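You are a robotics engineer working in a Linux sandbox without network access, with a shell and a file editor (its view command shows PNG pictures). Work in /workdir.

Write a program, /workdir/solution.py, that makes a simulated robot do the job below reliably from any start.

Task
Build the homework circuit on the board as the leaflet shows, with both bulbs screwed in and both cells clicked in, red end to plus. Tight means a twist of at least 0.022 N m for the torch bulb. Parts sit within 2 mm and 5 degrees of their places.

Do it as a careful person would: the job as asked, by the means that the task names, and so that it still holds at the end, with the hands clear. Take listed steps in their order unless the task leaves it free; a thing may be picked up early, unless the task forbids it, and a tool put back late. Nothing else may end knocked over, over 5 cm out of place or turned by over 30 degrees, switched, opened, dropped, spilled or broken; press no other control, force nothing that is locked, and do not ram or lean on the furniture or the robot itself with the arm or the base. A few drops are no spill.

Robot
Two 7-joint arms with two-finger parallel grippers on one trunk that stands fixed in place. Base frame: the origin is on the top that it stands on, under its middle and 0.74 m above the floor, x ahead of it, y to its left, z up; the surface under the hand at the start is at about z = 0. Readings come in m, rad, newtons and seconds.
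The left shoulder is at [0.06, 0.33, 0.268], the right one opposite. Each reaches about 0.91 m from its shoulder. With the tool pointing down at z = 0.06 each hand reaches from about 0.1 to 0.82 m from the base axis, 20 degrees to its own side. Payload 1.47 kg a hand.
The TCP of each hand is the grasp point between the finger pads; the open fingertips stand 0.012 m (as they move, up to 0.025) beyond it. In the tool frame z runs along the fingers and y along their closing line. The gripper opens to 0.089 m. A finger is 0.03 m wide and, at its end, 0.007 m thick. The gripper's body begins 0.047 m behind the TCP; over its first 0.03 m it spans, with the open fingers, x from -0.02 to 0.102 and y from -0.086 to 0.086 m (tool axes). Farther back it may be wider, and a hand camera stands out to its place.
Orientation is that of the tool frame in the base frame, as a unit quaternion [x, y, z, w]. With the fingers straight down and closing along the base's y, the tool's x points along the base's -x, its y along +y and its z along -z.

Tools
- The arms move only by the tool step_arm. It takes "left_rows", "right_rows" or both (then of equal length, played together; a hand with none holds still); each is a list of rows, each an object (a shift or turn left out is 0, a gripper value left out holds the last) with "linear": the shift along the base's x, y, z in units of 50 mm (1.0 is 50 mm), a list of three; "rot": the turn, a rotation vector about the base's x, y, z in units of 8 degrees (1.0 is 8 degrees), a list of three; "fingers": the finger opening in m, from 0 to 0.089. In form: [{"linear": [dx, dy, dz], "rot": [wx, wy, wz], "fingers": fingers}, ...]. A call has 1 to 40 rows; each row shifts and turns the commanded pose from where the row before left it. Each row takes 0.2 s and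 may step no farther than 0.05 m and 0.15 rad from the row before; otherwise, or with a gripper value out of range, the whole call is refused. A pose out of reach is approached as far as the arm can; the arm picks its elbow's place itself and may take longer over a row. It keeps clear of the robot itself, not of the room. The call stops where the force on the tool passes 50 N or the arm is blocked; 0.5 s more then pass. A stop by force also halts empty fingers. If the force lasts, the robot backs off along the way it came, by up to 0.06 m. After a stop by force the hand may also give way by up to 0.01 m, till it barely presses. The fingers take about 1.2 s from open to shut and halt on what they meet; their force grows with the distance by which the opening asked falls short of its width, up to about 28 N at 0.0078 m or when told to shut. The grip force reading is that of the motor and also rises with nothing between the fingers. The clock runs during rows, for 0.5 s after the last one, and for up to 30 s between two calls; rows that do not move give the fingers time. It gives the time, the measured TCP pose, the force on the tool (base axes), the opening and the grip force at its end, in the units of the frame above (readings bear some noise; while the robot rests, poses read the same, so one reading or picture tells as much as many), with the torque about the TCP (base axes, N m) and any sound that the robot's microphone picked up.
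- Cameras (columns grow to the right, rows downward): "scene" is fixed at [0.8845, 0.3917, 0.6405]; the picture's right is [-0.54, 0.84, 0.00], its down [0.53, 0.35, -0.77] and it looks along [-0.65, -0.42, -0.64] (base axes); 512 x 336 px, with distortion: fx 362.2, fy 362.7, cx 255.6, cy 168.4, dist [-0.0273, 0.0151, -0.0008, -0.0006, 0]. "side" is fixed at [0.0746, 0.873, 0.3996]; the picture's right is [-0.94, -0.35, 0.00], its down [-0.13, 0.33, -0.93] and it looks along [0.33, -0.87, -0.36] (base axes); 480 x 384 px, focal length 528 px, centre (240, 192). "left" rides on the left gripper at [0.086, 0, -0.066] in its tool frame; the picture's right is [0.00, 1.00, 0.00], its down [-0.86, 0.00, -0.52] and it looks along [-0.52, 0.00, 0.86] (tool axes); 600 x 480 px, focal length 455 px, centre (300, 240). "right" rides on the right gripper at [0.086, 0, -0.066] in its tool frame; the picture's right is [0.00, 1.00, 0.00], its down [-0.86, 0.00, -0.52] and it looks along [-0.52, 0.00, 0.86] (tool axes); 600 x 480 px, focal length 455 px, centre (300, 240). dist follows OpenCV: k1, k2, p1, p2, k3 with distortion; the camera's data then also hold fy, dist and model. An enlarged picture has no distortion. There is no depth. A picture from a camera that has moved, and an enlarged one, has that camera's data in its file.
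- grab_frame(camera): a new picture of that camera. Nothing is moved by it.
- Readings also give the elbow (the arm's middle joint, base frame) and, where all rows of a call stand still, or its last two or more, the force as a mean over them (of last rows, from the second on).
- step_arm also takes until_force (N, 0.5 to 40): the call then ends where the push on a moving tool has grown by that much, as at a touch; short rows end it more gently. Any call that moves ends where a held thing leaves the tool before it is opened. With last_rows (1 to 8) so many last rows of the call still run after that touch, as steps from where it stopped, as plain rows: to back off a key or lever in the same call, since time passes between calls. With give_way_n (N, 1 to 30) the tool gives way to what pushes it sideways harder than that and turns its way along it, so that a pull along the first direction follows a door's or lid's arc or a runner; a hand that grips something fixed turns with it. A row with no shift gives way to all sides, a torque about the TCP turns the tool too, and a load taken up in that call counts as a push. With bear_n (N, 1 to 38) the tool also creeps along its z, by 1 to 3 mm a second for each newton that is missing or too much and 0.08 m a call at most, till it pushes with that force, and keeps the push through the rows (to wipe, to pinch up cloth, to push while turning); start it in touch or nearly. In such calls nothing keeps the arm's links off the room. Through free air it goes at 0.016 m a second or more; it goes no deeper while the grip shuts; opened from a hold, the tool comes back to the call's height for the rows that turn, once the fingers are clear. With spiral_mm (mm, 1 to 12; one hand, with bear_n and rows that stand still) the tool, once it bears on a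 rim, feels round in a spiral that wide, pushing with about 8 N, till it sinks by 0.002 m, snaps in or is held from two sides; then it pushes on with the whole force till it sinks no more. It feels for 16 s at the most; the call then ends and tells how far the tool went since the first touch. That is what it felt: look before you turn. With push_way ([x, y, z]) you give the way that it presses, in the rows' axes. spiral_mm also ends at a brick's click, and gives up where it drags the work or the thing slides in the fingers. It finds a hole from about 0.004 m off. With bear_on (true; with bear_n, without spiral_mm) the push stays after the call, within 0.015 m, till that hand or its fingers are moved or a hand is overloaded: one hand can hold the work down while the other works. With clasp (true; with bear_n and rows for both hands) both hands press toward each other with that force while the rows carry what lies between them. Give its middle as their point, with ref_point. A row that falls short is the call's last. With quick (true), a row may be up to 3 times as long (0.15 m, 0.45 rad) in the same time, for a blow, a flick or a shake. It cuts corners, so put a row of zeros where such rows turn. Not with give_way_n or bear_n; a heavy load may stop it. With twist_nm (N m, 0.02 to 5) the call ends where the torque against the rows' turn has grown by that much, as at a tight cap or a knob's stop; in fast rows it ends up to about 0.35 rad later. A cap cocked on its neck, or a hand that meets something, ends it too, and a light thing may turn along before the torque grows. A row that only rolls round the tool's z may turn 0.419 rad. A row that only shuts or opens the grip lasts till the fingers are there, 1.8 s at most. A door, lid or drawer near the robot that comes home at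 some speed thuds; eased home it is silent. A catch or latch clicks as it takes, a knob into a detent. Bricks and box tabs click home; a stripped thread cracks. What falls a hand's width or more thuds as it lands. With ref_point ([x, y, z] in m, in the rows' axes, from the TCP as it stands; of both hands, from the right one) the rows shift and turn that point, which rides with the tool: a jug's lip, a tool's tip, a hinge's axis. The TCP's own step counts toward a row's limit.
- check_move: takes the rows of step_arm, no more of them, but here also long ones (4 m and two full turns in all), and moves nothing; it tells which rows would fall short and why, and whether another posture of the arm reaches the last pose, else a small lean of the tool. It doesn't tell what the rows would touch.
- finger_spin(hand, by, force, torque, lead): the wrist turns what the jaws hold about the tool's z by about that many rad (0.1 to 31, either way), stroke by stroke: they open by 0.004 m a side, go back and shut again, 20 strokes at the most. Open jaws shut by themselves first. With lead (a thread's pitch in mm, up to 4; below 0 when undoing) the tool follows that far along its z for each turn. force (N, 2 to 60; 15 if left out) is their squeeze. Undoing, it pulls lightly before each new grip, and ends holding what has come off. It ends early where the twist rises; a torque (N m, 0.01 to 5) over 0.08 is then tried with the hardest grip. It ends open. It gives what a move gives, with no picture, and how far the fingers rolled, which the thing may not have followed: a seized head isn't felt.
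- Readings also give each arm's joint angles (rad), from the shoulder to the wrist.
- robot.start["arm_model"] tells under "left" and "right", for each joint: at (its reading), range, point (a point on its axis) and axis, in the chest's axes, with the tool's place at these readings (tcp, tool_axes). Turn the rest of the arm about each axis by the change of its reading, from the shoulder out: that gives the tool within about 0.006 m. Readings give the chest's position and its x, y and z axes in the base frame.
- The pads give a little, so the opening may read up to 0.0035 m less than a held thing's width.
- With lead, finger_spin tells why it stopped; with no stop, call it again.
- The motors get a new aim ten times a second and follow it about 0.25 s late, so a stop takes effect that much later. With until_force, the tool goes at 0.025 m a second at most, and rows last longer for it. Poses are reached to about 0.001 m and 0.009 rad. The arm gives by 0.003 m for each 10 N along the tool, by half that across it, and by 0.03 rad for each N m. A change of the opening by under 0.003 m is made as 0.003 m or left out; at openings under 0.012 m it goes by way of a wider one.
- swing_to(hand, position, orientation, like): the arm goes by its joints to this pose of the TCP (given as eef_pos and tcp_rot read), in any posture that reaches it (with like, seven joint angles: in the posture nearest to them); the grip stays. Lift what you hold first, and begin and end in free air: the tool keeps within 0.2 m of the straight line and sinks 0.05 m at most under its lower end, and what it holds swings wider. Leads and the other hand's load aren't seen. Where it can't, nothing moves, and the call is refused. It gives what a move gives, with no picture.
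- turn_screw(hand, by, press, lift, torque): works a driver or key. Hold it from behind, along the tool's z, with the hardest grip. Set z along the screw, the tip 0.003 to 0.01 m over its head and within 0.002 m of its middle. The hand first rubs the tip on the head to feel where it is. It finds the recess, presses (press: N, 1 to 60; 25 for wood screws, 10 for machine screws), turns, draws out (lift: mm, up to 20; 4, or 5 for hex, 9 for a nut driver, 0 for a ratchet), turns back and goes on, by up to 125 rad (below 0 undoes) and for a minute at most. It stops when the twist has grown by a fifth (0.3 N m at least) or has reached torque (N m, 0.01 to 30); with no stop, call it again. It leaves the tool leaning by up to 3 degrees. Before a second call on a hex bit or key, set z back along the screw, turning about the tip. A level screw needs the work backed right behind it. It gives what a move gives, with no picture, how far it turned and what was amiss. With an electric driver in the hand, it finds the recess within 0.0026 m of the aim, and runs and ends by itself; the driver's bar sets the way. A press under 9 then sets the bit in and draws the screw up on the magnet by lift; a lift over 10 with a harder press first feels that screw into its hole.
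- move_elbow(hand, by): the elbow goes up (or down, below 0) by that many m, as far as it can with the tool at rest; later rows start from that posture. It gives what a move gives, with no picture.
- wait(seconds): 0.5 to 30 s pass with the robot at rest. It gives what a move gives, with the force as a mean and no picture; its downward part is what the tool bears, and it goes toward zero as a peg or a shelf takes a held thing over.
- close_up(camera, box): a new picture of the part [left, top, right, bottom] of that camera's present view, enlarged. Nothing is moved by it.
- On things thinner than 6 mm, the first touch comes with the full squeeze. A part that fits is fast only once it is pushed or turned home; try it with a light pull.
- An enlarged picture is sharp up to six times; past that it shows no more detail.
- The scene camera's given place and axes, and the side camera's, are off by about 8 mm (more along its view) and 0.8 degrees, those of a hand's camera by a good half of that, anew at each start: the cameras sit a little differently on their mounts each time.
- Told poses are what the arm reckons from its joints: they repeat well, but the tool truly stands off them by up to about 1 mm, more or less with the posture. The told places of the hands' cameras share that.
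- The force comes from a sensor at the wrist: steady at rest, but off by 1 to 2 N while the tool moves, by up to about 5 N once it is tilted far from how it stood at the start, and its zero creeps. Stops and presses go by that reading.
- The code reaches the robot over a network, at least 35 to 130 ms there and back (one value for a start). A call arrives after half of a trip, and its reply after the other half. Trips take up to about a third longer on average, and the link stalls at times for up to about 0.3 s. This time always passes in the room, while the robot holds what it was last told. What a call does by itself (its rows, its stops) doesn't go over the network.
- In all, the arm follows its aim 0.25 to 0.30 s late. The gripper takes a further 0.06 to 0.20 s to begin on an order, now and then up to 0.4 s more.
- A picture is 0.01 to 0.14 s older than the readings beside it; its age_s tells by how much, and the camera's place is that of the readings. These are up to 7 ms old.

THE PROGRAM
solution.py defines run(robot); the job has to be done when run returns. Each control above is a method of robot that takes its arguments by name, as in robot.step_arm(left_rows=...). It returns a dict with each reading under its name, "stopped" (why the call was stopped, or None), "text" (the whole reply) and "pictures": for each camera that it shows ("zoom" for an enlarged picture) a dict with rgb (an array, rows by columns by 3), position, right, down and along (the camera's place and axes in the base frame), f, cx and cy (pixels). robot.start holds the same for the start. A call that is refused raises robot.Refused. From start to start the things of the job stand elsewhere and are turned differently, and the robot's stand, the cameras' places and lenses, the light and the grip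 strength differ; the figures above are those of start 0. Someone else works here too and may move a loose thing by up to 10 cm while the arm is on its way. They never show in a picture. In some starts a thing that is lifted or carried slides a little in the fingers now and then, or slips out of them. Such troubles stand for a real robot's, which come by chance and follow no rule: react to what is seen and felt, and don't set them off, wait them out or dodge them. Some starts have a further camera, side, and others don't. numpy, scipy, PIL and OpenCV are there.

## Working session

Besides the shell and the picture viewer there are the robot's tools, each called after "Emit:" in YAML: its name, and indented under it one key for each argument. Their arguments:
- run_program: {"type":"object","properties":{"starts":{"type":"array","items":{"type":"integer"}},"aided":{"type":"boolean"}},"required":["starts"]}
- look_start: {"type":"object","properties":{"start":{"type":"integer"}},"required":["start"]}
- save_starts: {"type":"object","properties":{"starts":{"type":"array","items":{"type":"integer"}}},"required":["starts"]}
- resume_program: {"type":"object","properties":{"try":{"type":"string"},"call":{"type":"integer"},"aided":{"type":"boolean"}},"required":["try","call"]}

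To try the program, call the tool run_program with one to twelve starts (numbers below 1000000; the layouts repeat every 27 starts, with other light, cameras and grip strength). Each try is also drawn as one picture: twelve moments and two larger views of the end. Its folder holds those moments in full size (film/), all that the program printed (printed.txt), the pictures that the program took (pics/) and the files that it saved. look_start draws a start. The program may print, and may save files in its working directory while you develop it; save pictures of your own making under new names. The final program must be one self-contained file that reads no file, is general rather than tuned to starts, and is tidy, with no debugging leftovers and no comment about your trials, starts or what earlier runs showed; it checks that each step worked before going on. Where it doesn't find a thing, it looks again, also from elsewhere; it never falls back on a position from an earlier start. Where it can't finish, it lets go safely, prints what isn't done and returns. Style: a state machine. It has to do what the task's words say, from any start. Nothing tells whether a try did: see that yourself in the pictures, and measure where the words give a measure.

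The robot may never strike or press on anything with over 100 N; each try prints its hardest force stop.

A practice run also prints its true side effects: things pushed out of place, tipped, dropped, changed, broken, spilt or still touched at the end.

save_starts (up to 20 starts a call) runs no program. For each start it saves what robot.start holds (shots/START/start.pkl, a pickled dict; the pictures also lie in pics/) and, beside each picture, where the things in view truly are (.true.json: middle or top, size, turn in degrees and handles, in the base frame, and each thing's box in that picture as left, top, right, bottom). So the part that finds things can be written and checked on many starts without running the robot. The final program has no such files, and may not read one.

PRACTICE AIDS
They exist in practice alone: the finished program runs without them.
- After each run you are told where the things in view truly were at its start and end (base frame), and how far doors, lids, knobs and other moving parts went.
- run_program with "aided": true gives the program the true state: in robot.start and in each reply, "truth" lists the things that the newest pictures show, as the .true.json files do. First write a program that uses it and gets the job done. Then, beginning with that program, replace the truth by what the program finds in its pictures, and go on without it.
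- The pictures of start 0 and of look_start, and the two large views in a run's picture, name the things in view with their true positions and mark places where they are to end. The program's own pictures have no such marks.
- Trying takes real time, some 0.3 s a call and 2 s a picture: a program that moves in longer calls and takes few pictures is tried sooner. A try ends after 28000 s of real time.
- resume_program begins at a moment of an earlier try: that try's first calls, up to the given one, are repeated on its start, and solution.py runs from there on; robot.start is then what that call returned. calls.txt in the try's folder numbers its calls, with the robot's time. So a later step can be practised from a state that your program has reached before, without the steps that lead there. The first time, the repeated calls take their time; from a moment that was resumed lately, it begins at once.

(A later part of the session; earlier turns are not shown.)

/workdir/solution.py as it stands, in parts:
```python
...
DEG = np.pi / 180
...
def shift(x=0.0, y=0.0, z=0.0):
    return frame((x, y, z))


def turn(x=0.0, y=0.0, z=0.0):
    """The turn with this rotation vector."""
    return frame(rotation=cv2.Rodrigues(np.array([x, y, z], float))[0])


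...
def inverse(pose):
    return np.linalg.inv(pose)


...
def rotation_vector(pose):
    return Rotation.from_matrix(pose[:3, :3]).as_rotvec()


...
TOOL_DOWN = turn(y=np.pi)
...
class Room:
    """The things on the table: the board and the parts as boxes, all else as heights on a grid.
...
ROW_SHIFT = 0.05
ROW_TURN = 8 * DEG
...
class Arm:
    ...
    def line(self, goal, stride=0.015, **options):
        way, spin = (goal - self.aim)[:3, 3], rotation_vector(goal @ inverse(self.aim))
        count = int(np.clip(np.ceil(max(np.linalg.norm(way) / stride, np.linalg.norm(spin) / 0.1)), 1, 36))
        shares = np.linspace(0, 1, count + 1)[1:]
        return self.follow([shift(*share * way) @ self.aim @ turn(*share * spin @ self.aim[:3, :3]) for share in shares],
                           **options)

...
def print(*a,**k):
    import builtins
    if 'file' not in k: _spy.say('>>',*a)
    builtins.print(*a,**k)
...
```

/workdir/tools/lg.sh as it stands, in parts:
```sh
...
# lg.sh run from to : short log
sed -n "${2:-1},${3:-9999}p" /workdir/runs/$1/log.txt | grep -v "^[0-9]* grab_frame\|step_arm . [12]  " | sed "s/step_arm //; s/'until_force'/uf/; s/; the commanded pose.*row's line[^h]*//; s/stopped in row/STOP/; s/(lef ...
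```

Emit:
run_program:
  starts: [1,2,3,4,5,6,7,8,9,10,11,12]
  aided: true

```text
start 1: the program ran to its end; ended at 491 s after 260 calls; force stops 0; side effects: none; picture: runs/017_start1/film.png
truly, at the start (base frame, m): blue link middle [0.285, 0.689, 0.008], turned 175.0 degrees; blue link middle [0.327, 0.753, 0.008], turned 59.0 degrees; blue link middle [0.286, 0.634, 0.008], turned 173.0 degrees; blue link middle [0.365, 0.632, 0.008], turned 166.0 degrees; blue link middle [0.144, 0.572, 0.008], turned -48.0 degrees; red switch block middle [0.185, 0.447, 0.014], turned -115.0 degrees; green resistor block middle [0.252, 0.589, 0.011], turned 15.0 degrees; yellow bulb holder middle [0.157, 0.347, 0.013], turned 81.0 degrees; yellow bulb holder middle [0.244, 0.056, 0.013], turned 110.0 degrees; torch bulb middle [0.086, 0.135, 0.007], turned -133.0 degrees; red-tipped cell middle [0.324, 0.021, 0.007], turned -106.0 degrees; torch bulb middle [0.228, 0.117, 0.007], turned -109.0 degrees; red-tipped cell middle [0.251, 0.214, 0.007], turned 111.0 degrees; bulb and cell rack middle [0.395, 0.177, 0.007], turned -90.0 degrees; white plug middle [0.559, 0.01, 0.005], turned 0.0 degrees; orange seal ring middle [0.228, 0.82, 0.004], turned -90.0 degrees
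truly, at the end (base frame, m): blue link middle [0.285, 0.689, 0.008], turned 175.0 degrees; blue link middle [0.327, 0.753, 0.008], turned 59.0 degrees; blue link middle [0.286, 0.634, 0.008], turned 173.0 degrees; blue link middle [0.365, 0.632, 0.008], turned 166.0 degrees; blue link middle [0.144, 0.572, 0.008], turned -48.0 degrees; red switch block middle [0.385, 0.35, 0.026], turned 90.0 degrees; green resistor block middle [0.28, 0.385, 0.023], turned 0.0 degrees; yellow bulb holder middle [0.157, 0.347, 0.013], turned 81.0 degrees; yellow bulb holder middle [0.315, 0.42, 0.025], turned -90.0 degrees; torch bulb middle [0.086, 0.135, 0.007], turned -133.0 degrees; red-tipped cell middle [0.324, 0.021, 0.007], turned -106.0 degrees; torch bulb middle [0.228, 0.117, 0.007], turned -109.0 degrees; red-tipped cell middle [0.251, 0.214, 0.007], turned 111.0 degrees; orange seal ring middle [0.228, 0.82, 0.004], turned -90.0 degrees; steel barrel middle [0.245, 0.915, 0.045], turned -90.0 degrees; rubber buffer middle [0.3, 0.825, 0.007], turned -90.0 degrees
approach: the left arm did not get to where it was sent: None
approach: the left arm did not get to where it was sent: None
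approach: the left arm did not get to where it was sent: None
approach: the left arm did not get to where it was sent: None
approach: the left arm did not get to where it was sent: stopped (left hand): the arm was blocked (hand on the robot's body); the commanded pose is now the measured one
approach: the left arm did not get to where it was sent: None
approach: the left arm did not get to where it was sent: None
approach: the left arm did not get to where it was sent: None
approach: the left arm did not get to where it was sent: None
approach: the left arm did not get to where it was sent: None
approach: the left arm did not get to where it was sent: None
approach: the left arm did not get to where it was sent: None
approach: the left arm did not get to where it was sent: None
approach: the left arm did not get to where it was sent: None
not done: the holder at (-0.070, 0.000) on the board
not done: the link at (0.035, 0.105) on the board
not done: the link at (0.000, 0.070) on the board
not done: the link at (-0.035, 0.035) on the board
not done: the link at (0.000, -0.070) on the board
not done: the link at (0.035, -0.105) on the board
not done: the cell at (0.070, 0.000) on the board
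not done: the cell at (0.070, 0.070) on the board
not done: the bulb at (0.000, 0.000) on the board
not done: the bulb at (-0.070, 0.000) on the board
real 447 s, 260 calls, 43 pictures

start 2: the program ran to its end; ended at 594 s after 341 calls; force stops 0; side effects: none; picture: runs/017_start2/film.png
truly, at the start (base frame, m): blue link middle [0.11, 0.207, 0.008], turned 60.0 degrees; blue link middle [0.453, 0.194, 0.008], turned 77.0 degrees; blue link middle [0.146, 0.031, 0.008], turned 177.0 degrees; blue link middle [0.017, 0.223, 0.008], turned 95.0 degrees; blue link middle [0.209, 0.213, 0.008], turned -171.0 degrees; red switch block middle [0.557, -0.281, 0.014], turned 85.0 degrees; green resistor block middle [0.387, 0.232, 0.011], turned 112.0 degrees; yellow bulb holder middle [0.26, -0.346, 0.013], turned -160.0 degrees; yellow bulb holder middle [0.154, -0.253, 0.013], turned -44.0 degrees; torch bulb middle [0.461, 0.087, 0.007], turned -39.0 degrees; red-tipped cell middle [0.308, -0.187, 0.007], turned 90.0 degrees; torch bulb middle [0.296, -0.246, 0.007], turned -96.0 degrees; red-tipped cell middle [0.173, -0.142, 0.007], turned 151.0 degrees; circuit leaflet middle [0.601, -0.023, 0.133], turned -88.0 degrees; wooden push knob middle [0.365, 0.425, 0.017], turned -90.0 degrees; rubber buffer middle [0.3, 0.425, 0.007], turned -90.0 degrees
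truly, at the end (base frame, m): blue link middle [0.11, 0.207, 0.008], turned 60.0 degrees; blue link middle [0.453, 0.194, 0.008], turned 77.0 degrees; blue link middle [0.146, 0.031, 0.008], turned 177.0 degrees; blue link middle [0.017, 0.223, 0.008], turned 95.0 degrees; blue link middle [0.209, 0.213, 0.008], turned -171.0 degrees; red switch block middle [0.385, -0.05, 0.026], turned -90.0 degrees; green resistor block middle [0.28, -0.015, 0.023], turned 0.0 degrees; yellow bulb holder middle [0.315, 0.02, 0.025], turned -90.0 degrees; yellow bulb holder middle [0.239, -0.161, 0.013], turned -180.0 degrees; torch bulb middle [0.461, 0.087, 0.007], turned -39.0 degrees; red-tipped cell middle [0.308, -0.187, 0.007], turned 90.0 degrees; torch bulb middle [0.296, -0.246, 0.007], turned -96.0 degrees; red-tipped cell middle [0.173, -0.142, 0.007], turned 151.0 degrees; steel barrel middle [0.245, 0.515, 0.045], turned -90.0 degrees; red crossbar middle [0.212, 0.87, 0.007], turned -90.0 degrees
approach: the left arm did not get to where it was sent: None
approach: the left arm did not get to where it was sent: None
approach: the left arm did not get to where it was sent: None
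approach: the left arm did not get to where it was sent: None
approach: the left arm did not get to where it was sent: stopped in row 1 (left hand): the arm was blocked (forearm on the robot's body); the commanded pose is now the measured one
approach: the left arm did not get to where it was sent: stopped in row 19 (left hand): the arm was blocked (arm near the robot's body); the commanded pose is now the measured one
approach: the right arm did not get to where it was sent: None
approach: the left arm did not get to where it was sent: None
approach: the right arm did not get to where it was sent: None
approach: the right arm did not get to where it was sent: None
approach: the right arm did not get to where it was sent: None
approach: the left arm did not get to where it was sent: None
approach: the right arm did not get to where it was sent: None
not done: the holder at (-0.070, 0.000) on the board
not done: the link at (0.035, 0.105) on the board
not done: the link at (0.000, 0.070) on the board
not done: the link at (-0.035, 0.035) on the board
not done: the link at (0.000, -0.070) on the board
not done: the link at (0.035, -0.105) on the board
not done: the cell at (0.070, 0.000) on the board
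not done: the cell at (0.070, 0.070) on the board
not done: the bulb at (0.000, 0.000) on the board
not done: the bulb at (-0.070, 0.000) on the board
real 489 s, 341 calls, 48 pictures

start 3: the program ran to its end; ended at 975 s after 579 calls; force stops 0; side effects: none; picture: runs/017_start3/film.png
truly, at the start (base frame, m): blue link middle [0.558, 0.244, 0.008], turned 107.0 degrees; blue link middle [0.403, 0.165, 0.008], turned 102.0 degrees; blue link middle [0.148, -0.04, 0.008], turned 106.0 degrees; blue link middle [0.21, 0.173, 0.008], turned 61.0 degrees; blue link middle [0.16, -0.12, 0.008], turned 179.0 degrees; red switch block middle [0.129, -0.188, 0.014], turned 71.0 degrees; green resistor block middle [0.204, 0.097, 0.011], turned 151.0 degrees; yellow bulb holder middle [0.51, -0.35, 0.013], turned 21.0 degrees; yellow bulb holder middle [0.289, -0.457, 0.013], turned -129.0 degrees; torch bulb middle [0.434, -0.216, 0.007], turned -164.0 degrees; red-tipped cell middle [0.221, -0.389, 0.007], turned 48.0 degrees; torch bulb middle [0.195, -0.215, 0.007], turned 110.0 degrees; red-tipped cell middle [0.335, -0.298, 0.009], turned 162.0 degrees; circuit leaflet middle [0.571, -0.057, 0.133], turned -91.0 degrees; wooden push knob middle [0.365, 0.325, 0.017], turned -90.0 degrees; bulb and cell rack middle [0.397, -0.321, 0.007], turned -86.0 degrees
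truly, at the end (base frame, m): blue link middle [0.35, -0.185, 0.02], turned -180.0 degrees; blue link middle [0.315, -0.15, 0.02], turned -90.0 degrees; blue link middle [0.28, -0.045, 0.02], turned -180.0 degrees; blue link middle [0.35, 0.025, 0.02], turned 0.0 degrees; blue link middle [0.315, -0.011, 0.02], turned -90.0 degrees; red switch block middle [0.385, -0.151, 0.026], turned -90.0 degrees; green resistor block middle [0.28, -0.115, 0.023], turned 180.0 degrees; yellow bulb holder middle [0.315, -0.08, 0.025], turned 89.0 degrees; yellow bulb holder middle [0.245, -0.08, 0.025], turned -91.0 degrees; torch bulb middle [0.245, -0.08, 0.043], turned -154.0 degrees; red-tipped cell middle [0.385, -0.01, 0.023], turned -91.0 degrees; torch bulb middle [0.315, -0.08, 0.043], turned -170.0 degrees; red-tipped cell middle [0.385, -0.08, 0.023], turned -91.0 degrees; pillar block middle [0.325, 0.722, 0.013], turned 0.0 degrees
carry: the right arm did not get to where it was sent: stopped (right hand): the held thing left the tool; the commanded pose is now the measured one
real 911 s, 579 calls, 113 pictures

start 4: the program ran to its end; ended at 1342 s after 764 calls; force stops 0; side effects: none; picture: runs/017_start4/film.png
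truly, at the start (base frame, m): blue link middle [0.195, 0.096, 0.008], turned 9.0 degrees; blue link middle [0.389, 0.133, 0.008], turned 19.0 degrees; blue link middle [0.362, 0.257, 0.008], turned 63.0 degrees; blue link middle [0.283, 0.237, 0.008], turned -106.0 degrees; blue link middle [0.169, -0.027, 0.008], turned 69.0 degrees; red switch block middle [0.175, -0.236, 0.014], turned -160.0 degrees; green resistor block middle [0.306, 0.112, 0.011], turned -47.0 degrees; yellow bulb holder middle [0.439, -0.369, 0.013], turned 170.0 degrees; yellow bulb holder middle [0.153, -0.145, 0.013], turned 7.0 degrees; torch bulb middle [0.311, -0.259, 0.007], turned -120.0 degrees; red-tipped cell middle [0.574, -0.36, 0.007], turned 169.0 degrees; torch bulb middle [0.338, -0.35, 0.012], turned 79.0 degrees; red-tipped cell middle [0.239, -0.386, 0.007], turned 146.0 degrees; circuit leaflet middle [0.589, -0.074, 0.133], turned -81.0 degrees; bulb and cell rack middle [0.336, -0.347, 0.007], turned -83.0 degrees; wooden push knob middle [0.365, 0.325, 0.017], turned -90.0 degrees
truly, at the end (base frame, m): blue link middle [0.35, -0.185, 0.02], turned -180.0 degrees; blue link middle [0.315, -0.01, 0.02], turned 90.0 degrees; blue link middle [0.35, 0.025, 0.02], turned 180.0 degrees; blue link middle [0.315, -0.15, 0.02], turned 90.0 degrees; blue link middle [0.28, -0.045, 0.02], turned -179.0 degrees; red switch block middle [0.385, -0.15, 0.026], turned 90.0 degrees; green resistor block middle [0.28, -0.115, 0.023], turned 0.0 degrees; yellow bulb holder middle [0.245, -0.081, 0.025], turned 91.0 degrees; yellow bulb holder middle [0.315, -0.08, 0.025], turned 91.0 degrees; torch bulb middle [0.315, -0.08, 0.043], turned -25.0 degrees; red-tipped cell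 middle [0.385, -0.08, 0.023], turned -90.0 degrees; torch bulb middle [0.245, -0.081, 0.043], turned -48.0 degrees; red-tipped cell middle [0.385, -0.01, 0.023], turned -90.0 degrees; red crossbar middle [0.212, 0.77, 0.007], turned -90.0 degrees; pillar block middle [0.325, 0.722, 0.013], turned 0.0 degrees; white filling horn middle [0.311, 0.807, 0.013], turned -90.0 degrees
align: the bulb did not get above its place: None
align: the bulb did not get above its place: None
lay_down: the bulb did not get down to the table
lay_down: the bulb did not get down to the table
lay_down: the bulb did not get down to the table
lay_down: the bulb did not get down to the table
the fingers did not get hold of the bulb
the fingers did not get hold of the bulb
the fingers did not get hold of the bulb
the fingers did not get hold of the bulb
the fingers did not get hold of the bulb
the fingers did not get hold of the bulb
real 1280 s, 764 calls, 137 pictures

start 5: the program ran to its end; ended at 786 s after 503 calls; force stops 0; side effects: none; picture: runs/017_start5/film.png
truly, at the start (base frame, m): blue link middle [0.429, 0.035, 0.008], turned -91.0 degrees; blue link middle [0.1, -0.085, 0.008], turned 84.0 degrees; blue link middle [0.407, 0.222, 0.008], turned -90.0 degrees; blue link middle [0.137, 0.096, 0.008], turned -179.0 degrees; blue link middle [0.167, 0.036, 0.008], turned -18.0 degrees; red switch block middle [0.262, -0.437, 0.014], turned 143.0 degrees; green resistor block middle [0.195, 0.145, 0.011], turned -102.0 degrees; yellow bulb holder middle [0.211, -0.317, 0.013], turned -12.0 degrees; yellow bulb holder middle [0.103, -0.199, 0.013], turned -58.0 degrees; torch bulb middle [0.197, -0.171, 0.007], turned -18.0 degrees; red-tipped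 cell middle [0.491, -0.4, 0.007], turned -169.0 degrees; torch bulb middle [0.412, -0.397, 0.007], turned -63.0 degrees; red-tipped cell middle [0.152, -0.131, 0.007], turned -50.0 degrees; bulb and cell rack middle [0.395, -0.323, 0.007], turned -90.0 degrees; circuit leaflet middle [0.597, -0.023, 0.133], turned -82.0 degrees; wooden push knob middle [0.365, 0.325, 0.017], turned -90.0 degrees
truly, at the end (base frame, m): blue link middle [0.35, -0.185, 0.02], turned 0.0 degrees; blue link middle [0.315, -0.15, 0.02], turned 90.0 degrees; blue link middle [0.35, 0.025, 0.02], turned 0.0 degrees; blue link middle [0.315, -0.01, 0.02], turned -90.0 degrees; blue link middle [0.28, -0.045, 0.02], turned 180.0 degrees; red switch block middle [0.385, -0.151, 0.026], turned -89.0 degrees; green resistor block middle [0.28, -0.115, 0.023], turned 0.0 degrees; yellow bulb holder middle [0.315, -0.08, 0.025], turned -90.0 degrees; yellow bulb holder middle [0.245, -0.08, 0.025], turned -91.0 degrees; torch bulb middle [0.197, -0.171, 0.007], turned -18.0 degrees; red-tipped cell middle [0.385, -0.01, 0.023], turned -91.0 degrees; torch bulb middle [0.412, -0.397, 0.007], turned -63.0 degrees; red-tipped cell middle [0.385, -0.08, 0.023], turned -90.0 degrees
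there is no way yet to fill the bulb at (-0.070, 0.000) on the board
there is no way yet to fill the bulb at (-0.070, 0.000) on the board
there is no way yet to fill the bulb at (-0.070, 0.000) on the board
there is no way yet to fill the bulb at (-0.070, 0.000) on the board
there is no way yet to fill the bulb at (-0.070, 0.000) on the board
there is no way yet to fill the bulb at (-0.070, 0.000) on the board
there is no way yet to fill the bulb at (-0.070, 0.000) on the board
not done: the bulb at (0.000, 0.000) on the board
not done: the bulb at (-0.070, 0.000) on the board
real 729 s, 503 calls, 111 pictures

start 6: the program ran to its end; ended at 1171 s after 632 calls; force stops 0; side effects: none; picture: runs/017_start6/film.png
truly, at the start (base frame, m): blue link middle [0.339, 0.318, 0.008], turned -167.0 degrees; blue link middle [0.551, 0.264, 0.008], turned 153.0 degrees; blue link middle [0.173, 0.258, 0.008], turned 80.0 degrees; blue link middle [0.444, 0.374, 0.008], turned 167.0 degrees; blue link middle [0.128, 0.142, 0.008], turned 134.0 degrees; red switch block middle [0.148, 0.053, 0.014], turned 162.0 degrees; green resistor block middle [0.416, 0.189, 0.011], turned 155.0 degrees; yellow bulb holder middle [0.254, -0.167, 0.013], turned -9.0 degrees; yellow bulb holder middle [0.08, -0.145, 0.013], turned 123.0 degrees; torch bulb middle [0.556, -0.303, 0.007], turned 88.0 degrees; red-tipped cell middle [0.171, -0.377, 0.007], turned 120.0 degrees; torch bulb middle [0.232, -0.25, 0.007], turned -110.0 degrees; red-tipped cell middle [0.159, -0.166, 0.007], turned 7.0 degrees; wooden push knob middle [0.365, 0.425, 0.017], turned -90.0 degrees; rubber buffer middle [0.3, 0.425, 0.007], turned -90.0 degrees; white piston middle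 [0.34, 0.515, 0.066], turned -90.0 degrees
truly, at the end (base frame, m): blue link middle [0.315, 0.089, 0.02], turned 90.0 degrees; blue link middle [0.315, -0.05, 0.02], turned 90.0 degrees; blue link middle [0.35, -0.085, 0.02], turned -180.0 degrees; blue link middle [0.28, 0.055, 0.02], turned -180.0 degrees; blue link middle [0.35, 0.125, 0.02], turned 0.0 degrees; red switch block middle [0.385, -0.051, 0.026], turned -90.0 degrees; green resistor block middle [0.28, -0.015, 0.023], turned 180.0 degrees; yellow bulb holder middle [0.315, 0.019, 0.025], turned 89.0 degrees; yellow bulb holder middle [0.245, 0.02, 0.025], turned 91.0 degrees; torch bulb middle [0.245, 0.02, 0.043], turned -75.0 degrees; red-tipped cell middle [0.385, 0.09, 0.023], turned -90.0 degrees; torch bulb middle [0.315, 0.019, 0.043], turned -95.0 degrees; red-tipped cell middle [0.385, 0.02, 0.023], turned -90.0 degrees; steel barrel middle [0.245, 0.515, 0.045], turned -90.0 degrees
carry: the left arm did not get to where it was sent: stopped (left hand): the held thing left the tool; the commanded pose is now the measured one
there is no way yet to fill the bulb at (-0.070, 0.000) on the board
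insert: the bulb did not go into its place
real 1087 s, 632 calls, 116 pictures

start 7: the program ran to its end; ended at 1020 s after 566 calls; force stops 0; side effects: none; picture: runs/017_start7/film.png
truly, at the start (base frame, m): blue link middle [0.352, 0.201, 0.008], turned 4.0 degrees; blue link middle [0.307, 0.301, 0.008], turned 142.0 degrees; blue link middle [0.118, 0.218, 0.008], turned -110.0 degrees; blue link middle [0.444, 0.347, 0.008], turned -95.0 degrees; blue link middle [0.169, 0.325, 0.008], turned -102.0 degrees; red switch block middle [0.156, 0.015, 0.014], turned -65.0 degrees; green resistor block middle [0.364, 0.273, 0.011], turned -87.0 degrees; yellow bulb holder middle [0.305, -0.303, 0.013], turned -91.0 degrees; yellow bulb holder middle [0.168, 0.111, 0.013], turned 123.0 degrees; torch bulb middle [0.576, -0.263, 0.007], turned 36.0 degrees; red-tipped cell middle [0.127, -0.189, 0.007], turned 81.0 degrees; torch bulb middle [0.493, -0.278, 0.007], turned -123.0 degrees; red-tipped cell middle [0.288, -0.202, 0.007], turned -122.0 degrees; circuit leaflet middle [0.588, 0.106, 0.133], turned -95.0 degrees; wooden push knob middle [0.365, 0.425, 0.017], turned -90.0 degrees; bulb and cell rack middle [0.395, -0.223, 0.007], turned -90.0 degrees
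truly, at the end (base frame, m): blue link middle [0.315, 0.09, 0.02], turned -90.0 degrees; blue link middle [0.35, 0.125, 0.02], turned 0.0 degrees; blue link middle [0.315, -0.05, 0.02], turned 90.0 degrees; blue link middle [0.28, 0.055, 0.02], turned 180.0 degrees; blue link middle [0.35, -0.085, 0.02], turned 0.0 degrees; red switch block middle [0.385, -0.05, 0.026], turned -90.0 degrees; green resistor block middle [0.28, -0.015, 0.023], turned 0.0 degrees; yellow bulb holder middle [0.245, 0.02, 0.025], turned 91.0 degrees; yellow bulb holder middle [0.315, 0.02, 0.025], turned -90.0 degrees; torch bulb middle [0.245, 0.02, 0.043], turned 130.0 degrees; red-tipped cell middle [0.385, 0.09, 0.023], turned -89.0 degrees; torch bulb middle [0.315, 0.02, 0.043], turned 30.0 degrees; red-tipped cell middle [0.385, 0.02, 0.023], turned -90.0 degrees; steel barrel middle [0.245, 0.515, 0.045], turned -90.0 degrees; red crossbar middle [0.212, 0.87, 0.007], turned -90.0 degrees
real 921 s, 566 calls, 105 pictures

start 8: the program ran to its end; ended at 1038 s after 581 calls; force stops 0; side effects: none; picture: runs/017_start8/film.png
truly, at the start (base frame, m): blue link middle [0.163, 0.008, 0.008], turned 42.0 degrees; blue link middle [0.391, 0.272, 0.008], turned 28.0 degrees; blue link middle [0.197, 0.336, 0.008], turned -145.0 degrees; blue link middle [0.22, 0.275, 0.008], turned -179.0 degrees; blue link middle [0.142, 0.151, 0.008], turned 23.0 degrees; red switch block middle [0.116, 0.068, 0.014], turned 3.0 degrees; green resistor block middle [0.458, 0.292, 0.011], turned 60.0 degrees; yellow bulb holder middle [0.125, -0.133, 0.013], turned -99.0 degrees; yellow bulb holder middle [0.222, -0.269, 0.013], turned 141.0 degrees; torch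 bulb middle [0.228, -0.188, 0.007], turned 164.0 degrees; red-tipped cell middle [0.18, -0.077, 0.007], turned 147.0 degrees; torch bulb middle [0.486, -0.093, 0.007], turned -103.0 degrees; red-tipped cell middle [0.442, -0.033, 0.007], turned -117.0 degrees; circuit leaflet middle [0.616, 0.036, 0.133], turned -91.0 degrees; bulb and cell rack middle [0.395, -0.173, 0.007], turned -90.0 degrees; wooden push knob middle [0.365, 0.475, 0.017], turned -90.0 degrees
truly, at the end (base frame, m): blue link middle [0.28, 0.105, 0.02], turned 0.0 degrees; blue link middle [0.35, 0.175, 0.02], turned 180.0 degrees; blue link middle [0.35, -0.035, 0.02], turned -180.0 degrees; blue link middle [0.315, 0.0, 0.02], turned -90.0 degrees; blue link middle [0.315, 0.14, 0.02], turned 90.0 degrees; red switch block middle [0.385, 0.0, 0.026], turned 90.0 degrees; green resistor block middle [0.28, 0.035, 0.023], turned 180.0 degrees; yellow bulb holder middle [0.315, 0.07, 0.025], turned -89.0 degrees; yellow bulb holder middle [0.245, 0.07, 0.025], turned 90.0 degrees; torch bulb middle [0.315, 0.07, 0.043], turned 13.0 degrees; red-tipped cell middle [0.385, 0.14, 0.023], turned -90.0 degrees; torch bulb middle [0.245, 0.07, 0.043], turned 150.0 degrees; red-tipped cell middle [0.385, 0.07, 0.023], turned -90.0 degrees; steel barrel middle [0.245, 0.565, 0.045], turned -90.0 degrees; white piston middle [0.34, 0.565, 0.066], turned -90.0 degrees
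the fingers did not get hold of the resistor
carry: the left arm did not get to where it was sent: stopped (left hand): the held thing left the tool; the commanded pose is now the measured one
real 940 s, 581 calls, 110 pictures

start 9: the program ran to its end; ended at 1158 s after 629 calls; force stops 0; side effects: none; picture: runs/017_start9/film.png
truly, at the start (base frame, m): blue link middle [0.107, 0.063, 0.008], turned 44.0 degrees; blue link middle [0.369, 0.275, 0.008], turned -152.0 degrees; blue link middle [0.072, 0.178, 0.008], turned -127.0 degrees; blue link middle [0.381, 0.215, 0.008], turned 169.0 degrees; blue link middle [0.16, 0.238, 0.008], turned 66.0 degrees; red switch block middle [0.246, -0.14, 0.014], turned -65.0 degrees; green resistor block middle [0.296, 0.331, 0.011], turned 8.0 degrees; yellow bulb holder middle [0.106, -0.244, 0.013], turned -3.0 degrees; yellow bulb holder middle [0.082, -0.055, 0.013], turned -177.0 degrees; torch bulb middle [0.186, -0.126, 0.007], turned -87.0 degrees; red-tipped cell middle [0.064, -0.196, 0.007], turned -140.0 degrees; torch bulb middle [0.564, -0.19, 0.007], turned -79.0 degrees; red-tipped cell middle [0.361, -0.078, 0.007], turned 25.0 degrees; circuit leaflet middle [0.557, 0.115, 0.133], turned -87.0 degrees; bulb and cell rack middle [0.363, -0.189, 0.007], turned -99.0 degrees; wooden push knob middle [0.315, 0.475, 0.017], turned -90.0 degrees
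truly, at the end (base frame, m): blue link middle [0.23, 0.105, 0.02], turned 0.0 degrees; blue link middle [0.3, 0.175, 0.02], turned 0.0 degrees; blue link middle [0.265, 0.0, 0.02], turned -90.0 degrees; blue link middle [0.265, 0.14, 0.02], turned 90.0 degrees; blue link middle [0.3, -0.036, 0.02], turned 180.0 degrees; red switch block middle [0.335, 0.0, 0.026], turned 90.0 degrees; green resistor block middle [0.23, 0.035, 0.023], turned -180.0 degrees; yellow bulb holder middle [0.195, 0.07, 0.025], turned 91.0 degrees; yellow bulb holder middle [0.265, 0.07, 0.025], turned 90.0 degrees; torch bulb middle [0.265, 0.07, 0.043], turned -48.0 degrees; red-tipped cell middle [0.335, 0.14, 0.023], turned -90.0 degrees; torch bulb middle [0.195, 0.07, 0.043], turned -107.0 degrees; red-tipped cell middle [0.335, 0.07, 0.023], turned -90.0 degrees; steel barrel middle [0.195, 0.565, 0.045], turned -90.0 degrees; white piston middle [0.29, 0.565, 0.066], turned -90.0 degrees; pillar block middle [0.275, 0.872, 0.013], turned 0.0 degrees
real 1118 s, 629 calls, 113 pictures

start 10: the program ran to its end; ended at 1029 s after 609 calls; force stops 0; side effects: none; picture: runs/017_start10/film.png
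truly, at the start (base frame, m): blue link middle [0.411, 0.303, 0.008], turned -164.0 degrees; blue link middle [0.167, -0.048, 0.008], turned 60.0 degrees; blue link middle [0.206, 0.284, 0.008], turned 63.0 degrees; blue link middle [0.474, 0.235, 0.008], turned -116.0 degrees; blue link middle [0.484, 0.38, 0.008], turned 102.0 degrees; red switch block middle [0.229, -0.214, 0.014], turned 8.0 degrees; green resistor block middle [0.312, 0.267, 0.011], turned -123.0 degrees; yellow bulb holder middle [0.138, -0.119, 0.013], turned 41.0 degrees; yellow bulb holder middle [0.294, -0.27, 0.013], turned -59.0 degrees; torch bulb middle [0.424, 0.024, 0.007], turned -19.0 degrees; red-tipped cell middle [0.308, -0.115, 0.007], turned -64.0 degrees; torch bulb middle [0.395, -0.262, 0.007], turned 106.0 degrees; red-tipped cell middle [0.196, 0.089, 0.007], turned -90.0 degrees; circuit leaflet middle [0.598, -0.027, 0.133], turned -91.0 degrees; wooden push knob middle [0.365, 0.475, 0.017], turned -90.0 degrees; bulb and cell rack middle [0.395, -0.173, 0.007], turned -90.0 degrees
truly, at the end (base frame, m): blue link middle [0.315, 0.0, 0.02], turned -90.0 degrees; blue link middle [0.28, 0.105, 0.02], turned -180.0 degrees; blue link middle [0.35, -0.035, 0.02], turned -180.0 degrees; blue link middle [0.315, 0.14, 0.02], turned 90.0 degrees; blue link middle [0.35, 0.175, 0.02], turned 179.0 degrees; red switch block middle [0.385, 0.0, 0.026], turned 90.0 degrees; green resistor block middle [0.28, 0.035, 0.023], turned 0.0 degrees; yellow bulb holder middle [0.315, 0.07, 0.025], turned 89.0 degrees; yellow bulb holder middle [0.245, 0.07, 0.025], turned -90.0 degrees; torch bulb middle [0.315, 0.07, 0.043], turned 9.0 degrees; red-tipped cell middle [0.385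, 0.07, 0.023], turned -90.0 degrees; torch bulb middle [0.395, -0.262, 0.007], turned 106.0 degrees; red-tipped cell middle [0.385, 0.14, 0.023], turned -90.0 degrees; steel barrel middle [0.245, 0.565, 0.045], turned -90.0 degrees; white piston middle [0.34, 0.565, 0.066], turned -90.0 degrees
the holder is not where it was
approach: there is no room for the fingers at the cell
there is no way yet to fill the bulb at (-0.070, 0.000) on the board
there is no way yet to fill the bulb at (-0.070, 0.000) on the board
there is no way yet to fill the bulb at (-0.070, 0.000) on the board
there is no way yet to fill the bulb at (-0.070, 0.000) on the board
there is no way yet to fill the bulb at (-0.070, 0.000) on the board
there is no way yet to fill the bulb at (-0.070, 0.000) on the board
there is no way yet to fill the bulb at (-0.070, 0.000) on the board
not done: the bulb at (-0.070, 0.000) on the board
real 939 s, 609 calls, 121 pictures

start 11: the program ran to its end; ended at 1064 s after 592 calls; force stops 0; side effects: none; picture: runs/017_start11/film.png
truly, at the start (base frame, m): blue link middle [0.291, -0.264, 0.008], turned -56.0 degrees; blue link middle [0.427, 0.094, 0.008], turned -125.0 degrees; blue link middle [0.353, 0.097, 0.008], turned 90.0 degrees; blue link middle [0.276, 0.174, 0.008], turned 92.0 degrees; blue link middle [0.406, 0.239, 0.008], turned -127.0 degrees; red switch block middle [0.128, -0.06, 0.014], turned 171.0 degrees; green resistor block middle [0.131, 0.2, 0.011], turned -173.0 degrees; yellow bulb holder middle [0.161, -0.428, 0.013], turned 154.0 degrees; yellow bulb holder middle [0.258, -0.443, 0.013], turned -123.0 degrees; torch bulb middle [0.463, -0.138, 0.007], turned 82.0 degrees; red-tipped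 cell middle [0.111, -0.165, 0.007], turned -36.0 degrees; torch bulb middle [0.113, -0.233, 0.007], turned -97.0 degrees; red-tipped cell middle [0.46, -0.223, 0.007], turned -82.0 degrees; bulb and cell rack middle [0.395, -0.323, 0.007], turned -90.0 degrees; circuit leaflet middle [0.615, -0.08, 0.133], turned -93.0 degrees; wooden push knob middle [0.365, 0.325, 0.017], turned -90.0 degrees
truly, at the end (base frame, m): blue link middle [0.35, -0.185, 0.02], turned 180.0 degrees; blue link middle [0.315, -0.01, 0.02], turned 90.0 degrees; blue link middle [0.28, -0.045, 0.02], turned 1.0 degrees; blue link middle [0.315, -0.15, 0.02], turned -90.0 degrees; blue link middle [0.35, 0.025, 0.02], turned -180.0 degrees; red switch block middle [0.385, -0.151, 0.026], turned -90.0 degrees; green resistor block middle [0.28, -0.115, 0.023], turned -180.0 degrees; yellow bulb holder middle [0.245, -0.08, 0.025], turned -89.0 degrees; yellow bulb holder middle [0.315, -0.081, 0.025], turned 91.0 degrees; torch bulb middle [0.315, -0.081, 0.043], turned 28.0 degrees; red-tipped cell middle [0.385, -0.01, 0.023], turned -90.0 degrees; torch bulb middle [0.245, -0.08, 0.043], turned -168.0 degrees; red-tipped cell middle [0.385, -0.08, 0.023], turned -90.0 degrees; red crossbar middle [0.212, 0.77, 0.007], turned -90.0 degrees; pillar block middle [0.325, 0.722, 0.013], turned 0.0 degrees; white filling horn middle [0.311, 0.807, 0.013], turned -90.0 degrees
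the fingers did not get hold of the switch
real 995 s, 592 calls, 109 pictures

start 12: the program ran to its end; ended at 1038 s after 588 calls; force stops 0; side effects: none; picture: runs/017_start12/film.png
truly, at the start (base frame, m): blue link middle [0.077, -0.056, 0.008], turned -58.0 degrees; blue link middle [0.018, 0.191, 0.008], turned -2.0 degrees; blue link middle [0.296, 0.279, 0.008], turned 144.0 degrees; blue link middle [0.111, 0.18, 0.008], turned 109.0 degrees; blue link middle [0.417, 0.119, 0.008], turned -25.0 degrees; red switch block middle [0.494, -0.29, 0.014], turned -115.0 degrees; green resistor block middle [0.368, 0.331, 0.011], turned -177.0 degrees; yellow bulb holder middle [0.169, -0.37, 0.013], turned -168.0 degrees; yellow bulb holder middle [0.415, -0.112, 0.013], turned -17.0 degrees; torch bulb middle [0.433, -0.215, 0.007], turned -167.0 degrees; red-tipped cell middle [0.214, -0.266, 0.007], turned -152.0 degrees; torch bulb middle [0.099, -0.207, 0.007], turned -88.0 degrees; red-tipped cell middle [0.097, -0.117, 0.007], turned 33.0 degrees; circuit leaflet middle [0.566, -0.01, 0.133], turned -89.0 degrees; bulb and cell rack middle [0.345, -0.223, 0.007], turned -90.0 degrees; wooden push knob middle [0.315, 0.425, 0.017], turned -90.0 degrees
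truly, at the end (base frame, m): blue link middle [0.3, -0.085, 0.02], turned 1.0 degrees; blue link middle [0.265, -0.05, 0.02], turned -90.0 degrees; blue link middle [0.3, 0.125, 0.02], turned 0.0 degrees; blue link middle [0.23, 0.055, 0.02], turned 180.0 degrees; blue link middle [0.265, 0.09, 0.02], turned -90.0 degrees; red switch block middle [0.335, -0.05, 0.026], turned 90.0 degrees; green resistor block middle [0.23, -0.015, 0.023], turned 180.0 degrees; yellow bulb holder middle [0.195, 0.02, 0.025], turned 89.0 degrees; yellow bulb holder middle [0.265, 0.02, 0.025], turned 91.0 degrees; torch bulb middle [0.195, 0.02, 0.043], turned -130.0 degrees; red-tipped cell middle [0.335, 0.09, 0.023], turned -90.0 degrees; torch bulb middle [0.265, 0.02, 0.043], turned -12.0 degrees; red-tipped cell middle [0.335, 0.02, 0.023], turned -89.0 degrees; steel barrel middle [0.195, 0.515, 0.045], turned -90.0 degrees; red crossbar middle [0.162, 0.87, 0.007], turned -90.0 degrees; pillar block middle [0.275, 0.822, 0.013], turned 0.0 degrees
approach: there is no room for the fingers at the link
real 976 s, 588 calls, 110 pictures
```

```bash
cd /workdir
for s in 1 2; do echo start $s; grep "REFUSED\|== approach\|blocked" runs/017_start$s/log.txt | sed "s/swing_to REFUSED it found no way there; nothing moved/REF/; s/Grip(by_ends=/G(/; s/flipped=//; s/False/F/g; s/True/T/g; s/, shallow=F//; s/'position': //; s/ from \[[^]]*\]//; s/slot cost//" | sed -n 5,22p | cut -c1-170; done; echo; cat runs/017_start*/log.txt | grep " swing " | awk '{print $(NF-3),$(NF-2)}' | tr -d '[],' | sort -n | head -12 | tr '\n' ';'; echo; cat runs/017_start*/log.txt | grep " swing " | awk '{print $(NF-2),$(NF-3)}' | tr -d '[],' | sort -n | head -8| tr '\n' ';'; echo;  cat runs/017_start*/log.txt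 | grep REFUSED | sed 's/.*self //' | tr '\n' ' '
```

```text
start 1
166 REF {[0.158, 0.351, 0.087], 'like': [-0.46, 0.032, -0.503, 2.77, -2.835, -0.85, 0.175]} self [0.008, 0.024]
== approach t=245 holder left G(F, F, lean=30, offset=0.006)  7.5 [0.157 0.348 0.008] -> [0.245 0.421 0.02 ]
170 REF {[0.159, 0.357, 0.087], 'like': [-0.419, 0.049, -0.559, 2.753, -2.834, -0.858, 0.157]} self [0.013, 0.028]
== approach t=254 holder left G(F, T, lean=-15, offset=-0.006)  8.5 [0.157 0.348 0.008] -> [0.245 0.421 0.02 ]
178 REF {[0.159, 0.355, 0.085], 'like': [0.705, -0.772, -1.01, 2.923, 2.625, -0.852, -1.484]} self [0.002, 0.026]
== approach t=271 holder left G(F, T, lean=-30, offset=0.0)  9.1 [0.157 0.348 0.008] -> [0.245 0.421 0.02 ]
186 REF {[0.158, 0.351, 0.087], 'like': [0.508, 0.318, -1.575, 2.809, -2.592, -0.96, 2.932]} self [0.008, 0.05]
== approach t=289 holder left G(T, F, lean=-20, offset=0.0) TABLE cost 7.2 [0.157 0.348 0.008] -> [0.3   0.241 0.008]
190 swing_to l 0  [0.1816, 0.3489, 0.0859] F [1.3, 2.1, 0.0] gap 0.0591 0.0 stopped (left hand): the arm was blocked (hand on the robot's body); the commanded pose is now
>> approach: the left arm did not get to where it was sent: stopped (left hand): the arm was blocked (hand on the robot's body); the commanded pose is now the measured on
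== approach t=300 holder left G(F, T, lean=-30, offset=-0.006)  9.8 [0.157 0.348 0.008] -> [0.245 0.421 0.02 ]
193 REF {[0.159, 0.357, 0.087], 'like': [0.463, 0.363, -1.553, 2.796, -2.567, -0.984, 2.88]} self [0.013, 0.055]
== approach t=314 holder left G(F, F, lean=15, offset=0.006)  10.5 [0.157 0.348 0.008] -> [0.245 0.421 0.02 ]
201 REF {[0.159, 0.355, 0.085], 'like': [0.705, -0.772, -1.009, 2.924, 2.625, -0.852, 1.658]} self [0.002, 0.026]
== approach t=331 holder left G(F, F, lean=30, offset=0.014) TABLE cost 9.3 [0.157 0.348 0.008] -> [0.3   0.241 0.008]
210 REF {[0.16, 0.365, 0.087], 'like': [-0.305, 0.077, -0.696, 2.731, -2.824, -0.871, 0.122]} self [0.019, 0.035]
== approach t=347 holder left G(F, T, lean=-30, offset=-0.014) TABLE cost 10.9 [0.157 0.348 0.008] -> [0.18  0.261 0.008]
214 REF {[0.161, 0.356, 0.085], 'like': [0.122, 0.213, -1.175, 2.752, -2.679, -0.925, 1.505]} self [0.031, 0.054]
start 2
195 REF {[0.151, -0.251, 0.087], 'like': [1.411, 0.414, 0.05, 2.045, -0.945, 0.431, -1.623]} self [0.008, 0.28]
== approach t=270 holder left G(F, T, lean=30, offset=0.006)  2.8 [ 0.153 -0.253  0.008] -> [0.245 0.02  0.02 ]
201 REF {[0.147, -0.247, 0.087], 'like': [1.463, 0.401, 0.001, 2.065, -0.926, 0.419, 1.518]} self [0.009, 0.278]
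== approach t=281 holder left G(F, F, lean=-30, offset=0.006)  3.7 [ 0.153 -0.253  0.008] -> [0.245 0.02  0.02 ]
207 REF {[0.155, -0.255, 0.087], 'like': [1.361, 0.428, 0.096, 2.026, -0.963, 0.445, -1.623]} self [0.008, 0.282]
== approach t=290 holder left G(F, T, lean=30, offset=0.0)  3.7 [ 0.153 -0.253  0.008] -> [0.245 0.02  0.02 ]
212 REF {[0.151, -0.251, 0.087], 'like': [1.412, 0.414, 0.048, 2.046, -0.944, 0.431, 1.518]} self [0.008, 0.28]
== approach t=300 holder left G(T, T, lean=-20, offset=0.0) TABLE cost 1.4 [ 0.153 -0.253  0.008] -> [ 0.24  -0.16   0.008]
216 REF {[0.18, -0.24, 0.072], 'like': [1.478, 0.453, -0.098, 1.997, -0.151, 0.472, 1.535]} self [0.031, 0.269]
217 step_arm l 31  [0.1699, -0.244, 0.0847] F [0.1, -0.6, -0.1] gap 0.0596 0.0 stopped in row 1 (left hand): the arm was blocked (forearm on the robot's body); the comman
>> approach: the left arm did not get to where it was sent: stopped in row 1 (left hand): the arm was blocked (forearm on the robot's body); the commanded pose is now the
== approach t=307 holder left G(F, F, lean=-30, offset=-0.006)  4.4 [ 0.153 -0.253  0.008] -> [0.245 0.02  0.02 ]
220 REF {[0.155, -0.23, 0.044], 'like': [2.051, 0.563, -0.598, 2.104, -0.069, 0.305, -0.241]} self [-0.044, 0.256]
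221 step_arm l 31  [0.1633, -0.2352, 0.0572] F [0.0, -0.5, -0.4] gap 0.0264 0.1 stopped in row 19 (left hand): the arm was blocked (arm near the robot's body); the comman
>> approach: the left arm did not get to where it was sent: stopped in row 19 (left hand): the arm was blocked (arm near the robot's body); the commanded pose is now the 
== approach t=315 holder right G(F, F, lean=30, offset=0.0)  5.0 [ 0.153 -0.253  0.008] -> [0.245 0.02  0.02 ]
236 REF {[0.155, -0.255, 0.087], 'like': [0.297, 0.026, -0.463, 2.775, -2.74, -0.833, 0.244]} self [0.017, 0.038]
== approach t=337 holder left G(F, T, lean=30, offset=-0.006)  5.3 [ 0.153 -0.253  0.008] -> [0.245 0.02  0.02 ]

0.004 0.169;0.01 0.228;0.01 0.243;0.01 0.281;0.012 0.045;0.013 0.241;0.014 0.229;0.014 0.244;0.014 0.268;0.015 0.267;0.016 0.251;0.016 0.263;
0.045 0.012;0.106 0.073;0.13 0.072;0.139 0.073;0.156 0.073;0.159 0.036;0.169 0.004;0.171 0.073;
[0.008, 0.024] [0.013, 0.028] [0.002, 0.026] [0.008, 0.05] [0.013, 0.055] [0.002, 0.026] [0.019, 0.035] [0.031, 0.054] [0.008, 0.031] [0.008, 0.024] [0.023, 0.045] [0.008, 0.031] [0.003, 0.014] [0.072, 0.259] [0.008, 0.28] [0.009, 0.278] [0.008, 0.282] [0.008, 0.28] [0.031, 0.269] [-0.044, 0.256] [0.017, 0.038] [0.008, 0.27] [0.013, 0.033] [0.008, 0.019] [0.02, 0.024] [0.011, 0.278] [0.008, 0.006] [0.07, 0.196] [0.073, 0.235] [0.07, 0.161] [0.073, 0.197] [0.019, 0.23] 
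```

```bash
cd /workdir && cat > /tmp/x2.py <<'E'
def run(robot):
    import pickle
    room=Room(); arms={h:Arm(robot,h,room) for h in('left','right')}
    def rows(aim,tools): return [{"linear": list((b - a)[:3, 3] / ROW_SHIFT), "rot": list(rotation_vector(b @ inverse(a)) / ROW_TURN)} for a, b in zip([aim, *tools], tools)]
    out=[]
    def probe(h,tag,tools):
        r=robot.check_move(**{h+'_rows':rows(arms[h].aim,tools)}); out.append((h,tag,tools,r['text'],{k:v for k,v in r.items() if k not in('text','pictures')}))
    for h in arms: arms[h].line(shift(z=0.08)@arms[h].aim)
    for h,base in (('left',(0.06,0.33)),('left',(0.06,-0.33)),('right',(0.06,-0.33)),('left',(0,0))):
        for z in (0.03,0.085,0.15,0.25):
            for az in ((0,45,90) if base[1] else (0,60)):
                a=az*DEG*(-np.sign(base[1]) if base[1] else 1)
                for yaw in (0,90,180):
                  for lean in (0,30):
                    R=turn(z=a)@turn(y=lean*DEG)@turn(z=yaw*DEG)@TOOL_DOWN
                    probe(h,(base,z,az,yaw,lean),[shift(base[0]+d*np.cos(a),base[1]+d*np.sin(a),z)@R for d in np.arange(0.27,0.05,-0.006)])
    pickle.dump((out,robot.start['arm_model']),open('probe.pkl','wb'))
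    for o in out[:2]+out[80:81]: print(o[1],o[3][:900],o[4])
E
cat src/[a-y]_*.py /tmp/x2.py > solution.py
```

```text
(no output)
```

Emit:
run_program:
  starts: [0]
  aided: true

```text
start 0: the program ran to its end; ended at 23 s after 266 calls; force stops 0; side effects: none; picture: runs/018_start0/film.png
truly, at the start (base frame, m): blue link middle [0.18, 0.007, 0.008], turned -61.0 degrees; blue link middle [0.042, 0.211, 0.008], turned 93.0 degrees; blue link middle [0.201, 0.198, 0.008], turned 33.0 degrees; blue link middle [0.301, 0.331, 0.008], turned -48.0 degrees; blue link middle [0.118, 0.219, 0.008], turned -60.0 degrees; red switch block middle [0.221, -0.195, 0.014], turned 41.0 degrees; green resistor block middle [0.441, 0.348, 0.011], turned -178.0 degrees; yellow bulb holder middle [0.183, -0.261, 0.013], turned 175.0 degrees; yellow bulb holder middle [0.444, -0.121, 0.013], turned 27.0 degrees; torch bulb middle [0.475, -0.297, 0.007], turned -112.0 degrees; red-tipped cell middle [0.122, -0.102, 0.007], turned 180.0 degrees; torch bulb middle [0.477, -0.138, 0.008], turned -158.0 degrees; red-tipped cell middle [0.191, -0.071, 0.007], turned -132.0 degrees; circuit leaflet middle [0.603, 0.043, 0.133], turned -90.0 degrees; bulb and cell rack middle [0.388, -0.247, 0.007], turned -82.0 degrees; wooden push knob middle [0.365, 0.425, 0.017], turned -90.0 degrees
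truly, at the end (base frame, m): blue link middle [0.18, 0.007, 0.008], turned -61.0 degrees; blue link middle [0.042, 0.211, 0.008], turned 93.0 degrees; blue link middle [0.201, 0.198, 0.008], turned 33.0 degrees; blue link middle [0.301, 0.331, 0.008], turned -48.0 degrees; blue link middle [0.118, 0.219, 0.008], turned -60.0 degrees; red switch block middle [0.221, -0.195, 0.014], turned 41.0 degrees; green resistor block middle [0.441, 0.348, 0.011], turned -178.0 degrees; yellow bulb holder middle [0.183, -0.261, 0.013], turned 175.0 degrees; yellow bulb holder middle [0.444, -0.121, 0.013], turned 27.0 degrees; torch bulb middle [0.475, -0.297, 0.007], turned -112.0 degrees; red-tipped cell middle [0.122, -0.102, 0.007], turned 180.0 degrees; torch bulb middle [0.477, -0.138, 0.008], turned -158.0 degrees; red-tipped cell middle [0.191, -0.071, 0.007], turned -132.0 degrees; circuit leaflet middle [0.603, 0.043, 0.133], turned -90.0 degrees; bulb and cell rack middle [0.388, -0.247, 0.007], turned -82.0 degrees; wooden push knob middle [0.365, 0.425, 0.017], turned -90.0 degrees
27, 28, 29, 30, 31, 32, 33, 34, 35, 36, 37 (row 20: the arm would meet the robot's body; short by 0.004 m and 0.0 rad; no clear posture reaches the last pose from here)", 'truth': [{'name': 'blue link', 'centre': [0.18, 0.007, 0.008], 'size': [0.05, 0.018, 0.016], 'yaw': -61.0, 'tilt': 0, 'foot_top_z': [0.0, 0.016]}, {'name': 'blue link', 'centre': [0.042, 0.211, 0.008], 'size': [0.05, 0.018, 0.016], 'yaw': 93.0, 'tilt': 0, 'foot_top_z': [0.0, 0.016]}, {'name': 'blue link', 'centre': [0.201, 0.198, 0.008], 'size': [0.05, 0.018, 0.016], 'yaw': 33.0, 'tilt': 0, 'foot_top_z': [0.0, 0.016]}, {'name': 'blue link', 'centre': [0.301, 0.331, 0.008], 'size': [0.05, 0.018, 0.016], 'yaw': -48.0, 'tilt':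 0, 'foot_top_z': [0.0, 0.016]}, {'name': 'blue link', 'centre': [0.118, 0.219, 0.008], 'size': [0.05, 0.018, 0.016], 'yaw': -60.0, 'tilt': 0, 'foot_top_z': [0.0, 0.016]}, {'name': 'red switch block', 'centre': [0.221, -0.195, 0.014], 'size': [0.05, 0.018, 0.027], 'yaw': 41.0, 'tilt': 0, 'foot_top_z': [0.0, 0.027]}, {'name': 'green resistor block', 'centre': [0.441, 0.348, 0.011], 'size': [0.05, 0.018, 0.023], 'yaw': -178.0, 'tilt': 0, 'foot_top_z': [0.0, 0.023]}, {'name': 'yellow bulb holder', 'centre': [0.183, -0.261, 0.013], 'size': [0.05, 0.018, 0.026], 'yaw': 175.0, 'tilt': 0, 'foot_top_z': [0.0, 0.026]}, {'name': 'yellow bulb holder', 'centre': [0.444, -0.121, 0.013], 'size': [0.05, 0.018, 0.026], 'yaw': 27.0, 'tilt': 0, 'foot_top_z': [0.0, 0.026]}, {'name': 'torch bulb', 'centre': [0.475, -0.297, 0.007], 'size': [0.015, 0.015, 0.029], 'yaw': -112.0, 'tilt': 93, 'foot_top_z': [-0.002, 0.017]}, {'name': 'red-tipped cell', 'centre': [0.122, -0.102, 0.007], 'size': [0.05, 0.014, 0.014], 'yaw': 180.0, 'tilt': 0, 'foot_top_z': [0.0, 0.014]}, {'name': 'torch bulb', 'centre': [0.477, -0.138, 0.008], 'size': [0.015, 0.015, 0.029], 'yaw': -158.0, 'tilt': 93, 'foot_top_z': [-0.003, 0.018]}, {'name': 'red-tipped cell', 'centre': [0.191, -0.071, 0.007], 'size': [0.05, 0.014, 0.014], 'yaw': -132.0, 'tilt': 11, 'foot_top_z': [-0.001, 0.015]}, {'name': 'circuit leaflet', 'centre': [0.603, 0.043, 0.133], 'size': [0.42, 0.193, 0.265], 'yaw': -90.0, 'tilt': 0, 'foot_top_z': [0.0, 0.265]}, {'name': 'bulb and cell rack', 'centre': [0.388, -0.247, 0.007], 'size': [0.112, 0.09, 0.013], 'yaw': -82.0, 'tilt': 0, 'foot_top_z': [0.0, 0.013]}, {'name': 'wooden push knob', 'centre': [0.365, 0.425, 0.017], 'size': [0.042, 0.042, 0.033], 'yaw': -90.0, 'tilt': 0, 'foot_top_z': [0.0, 0.033]}]}
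```

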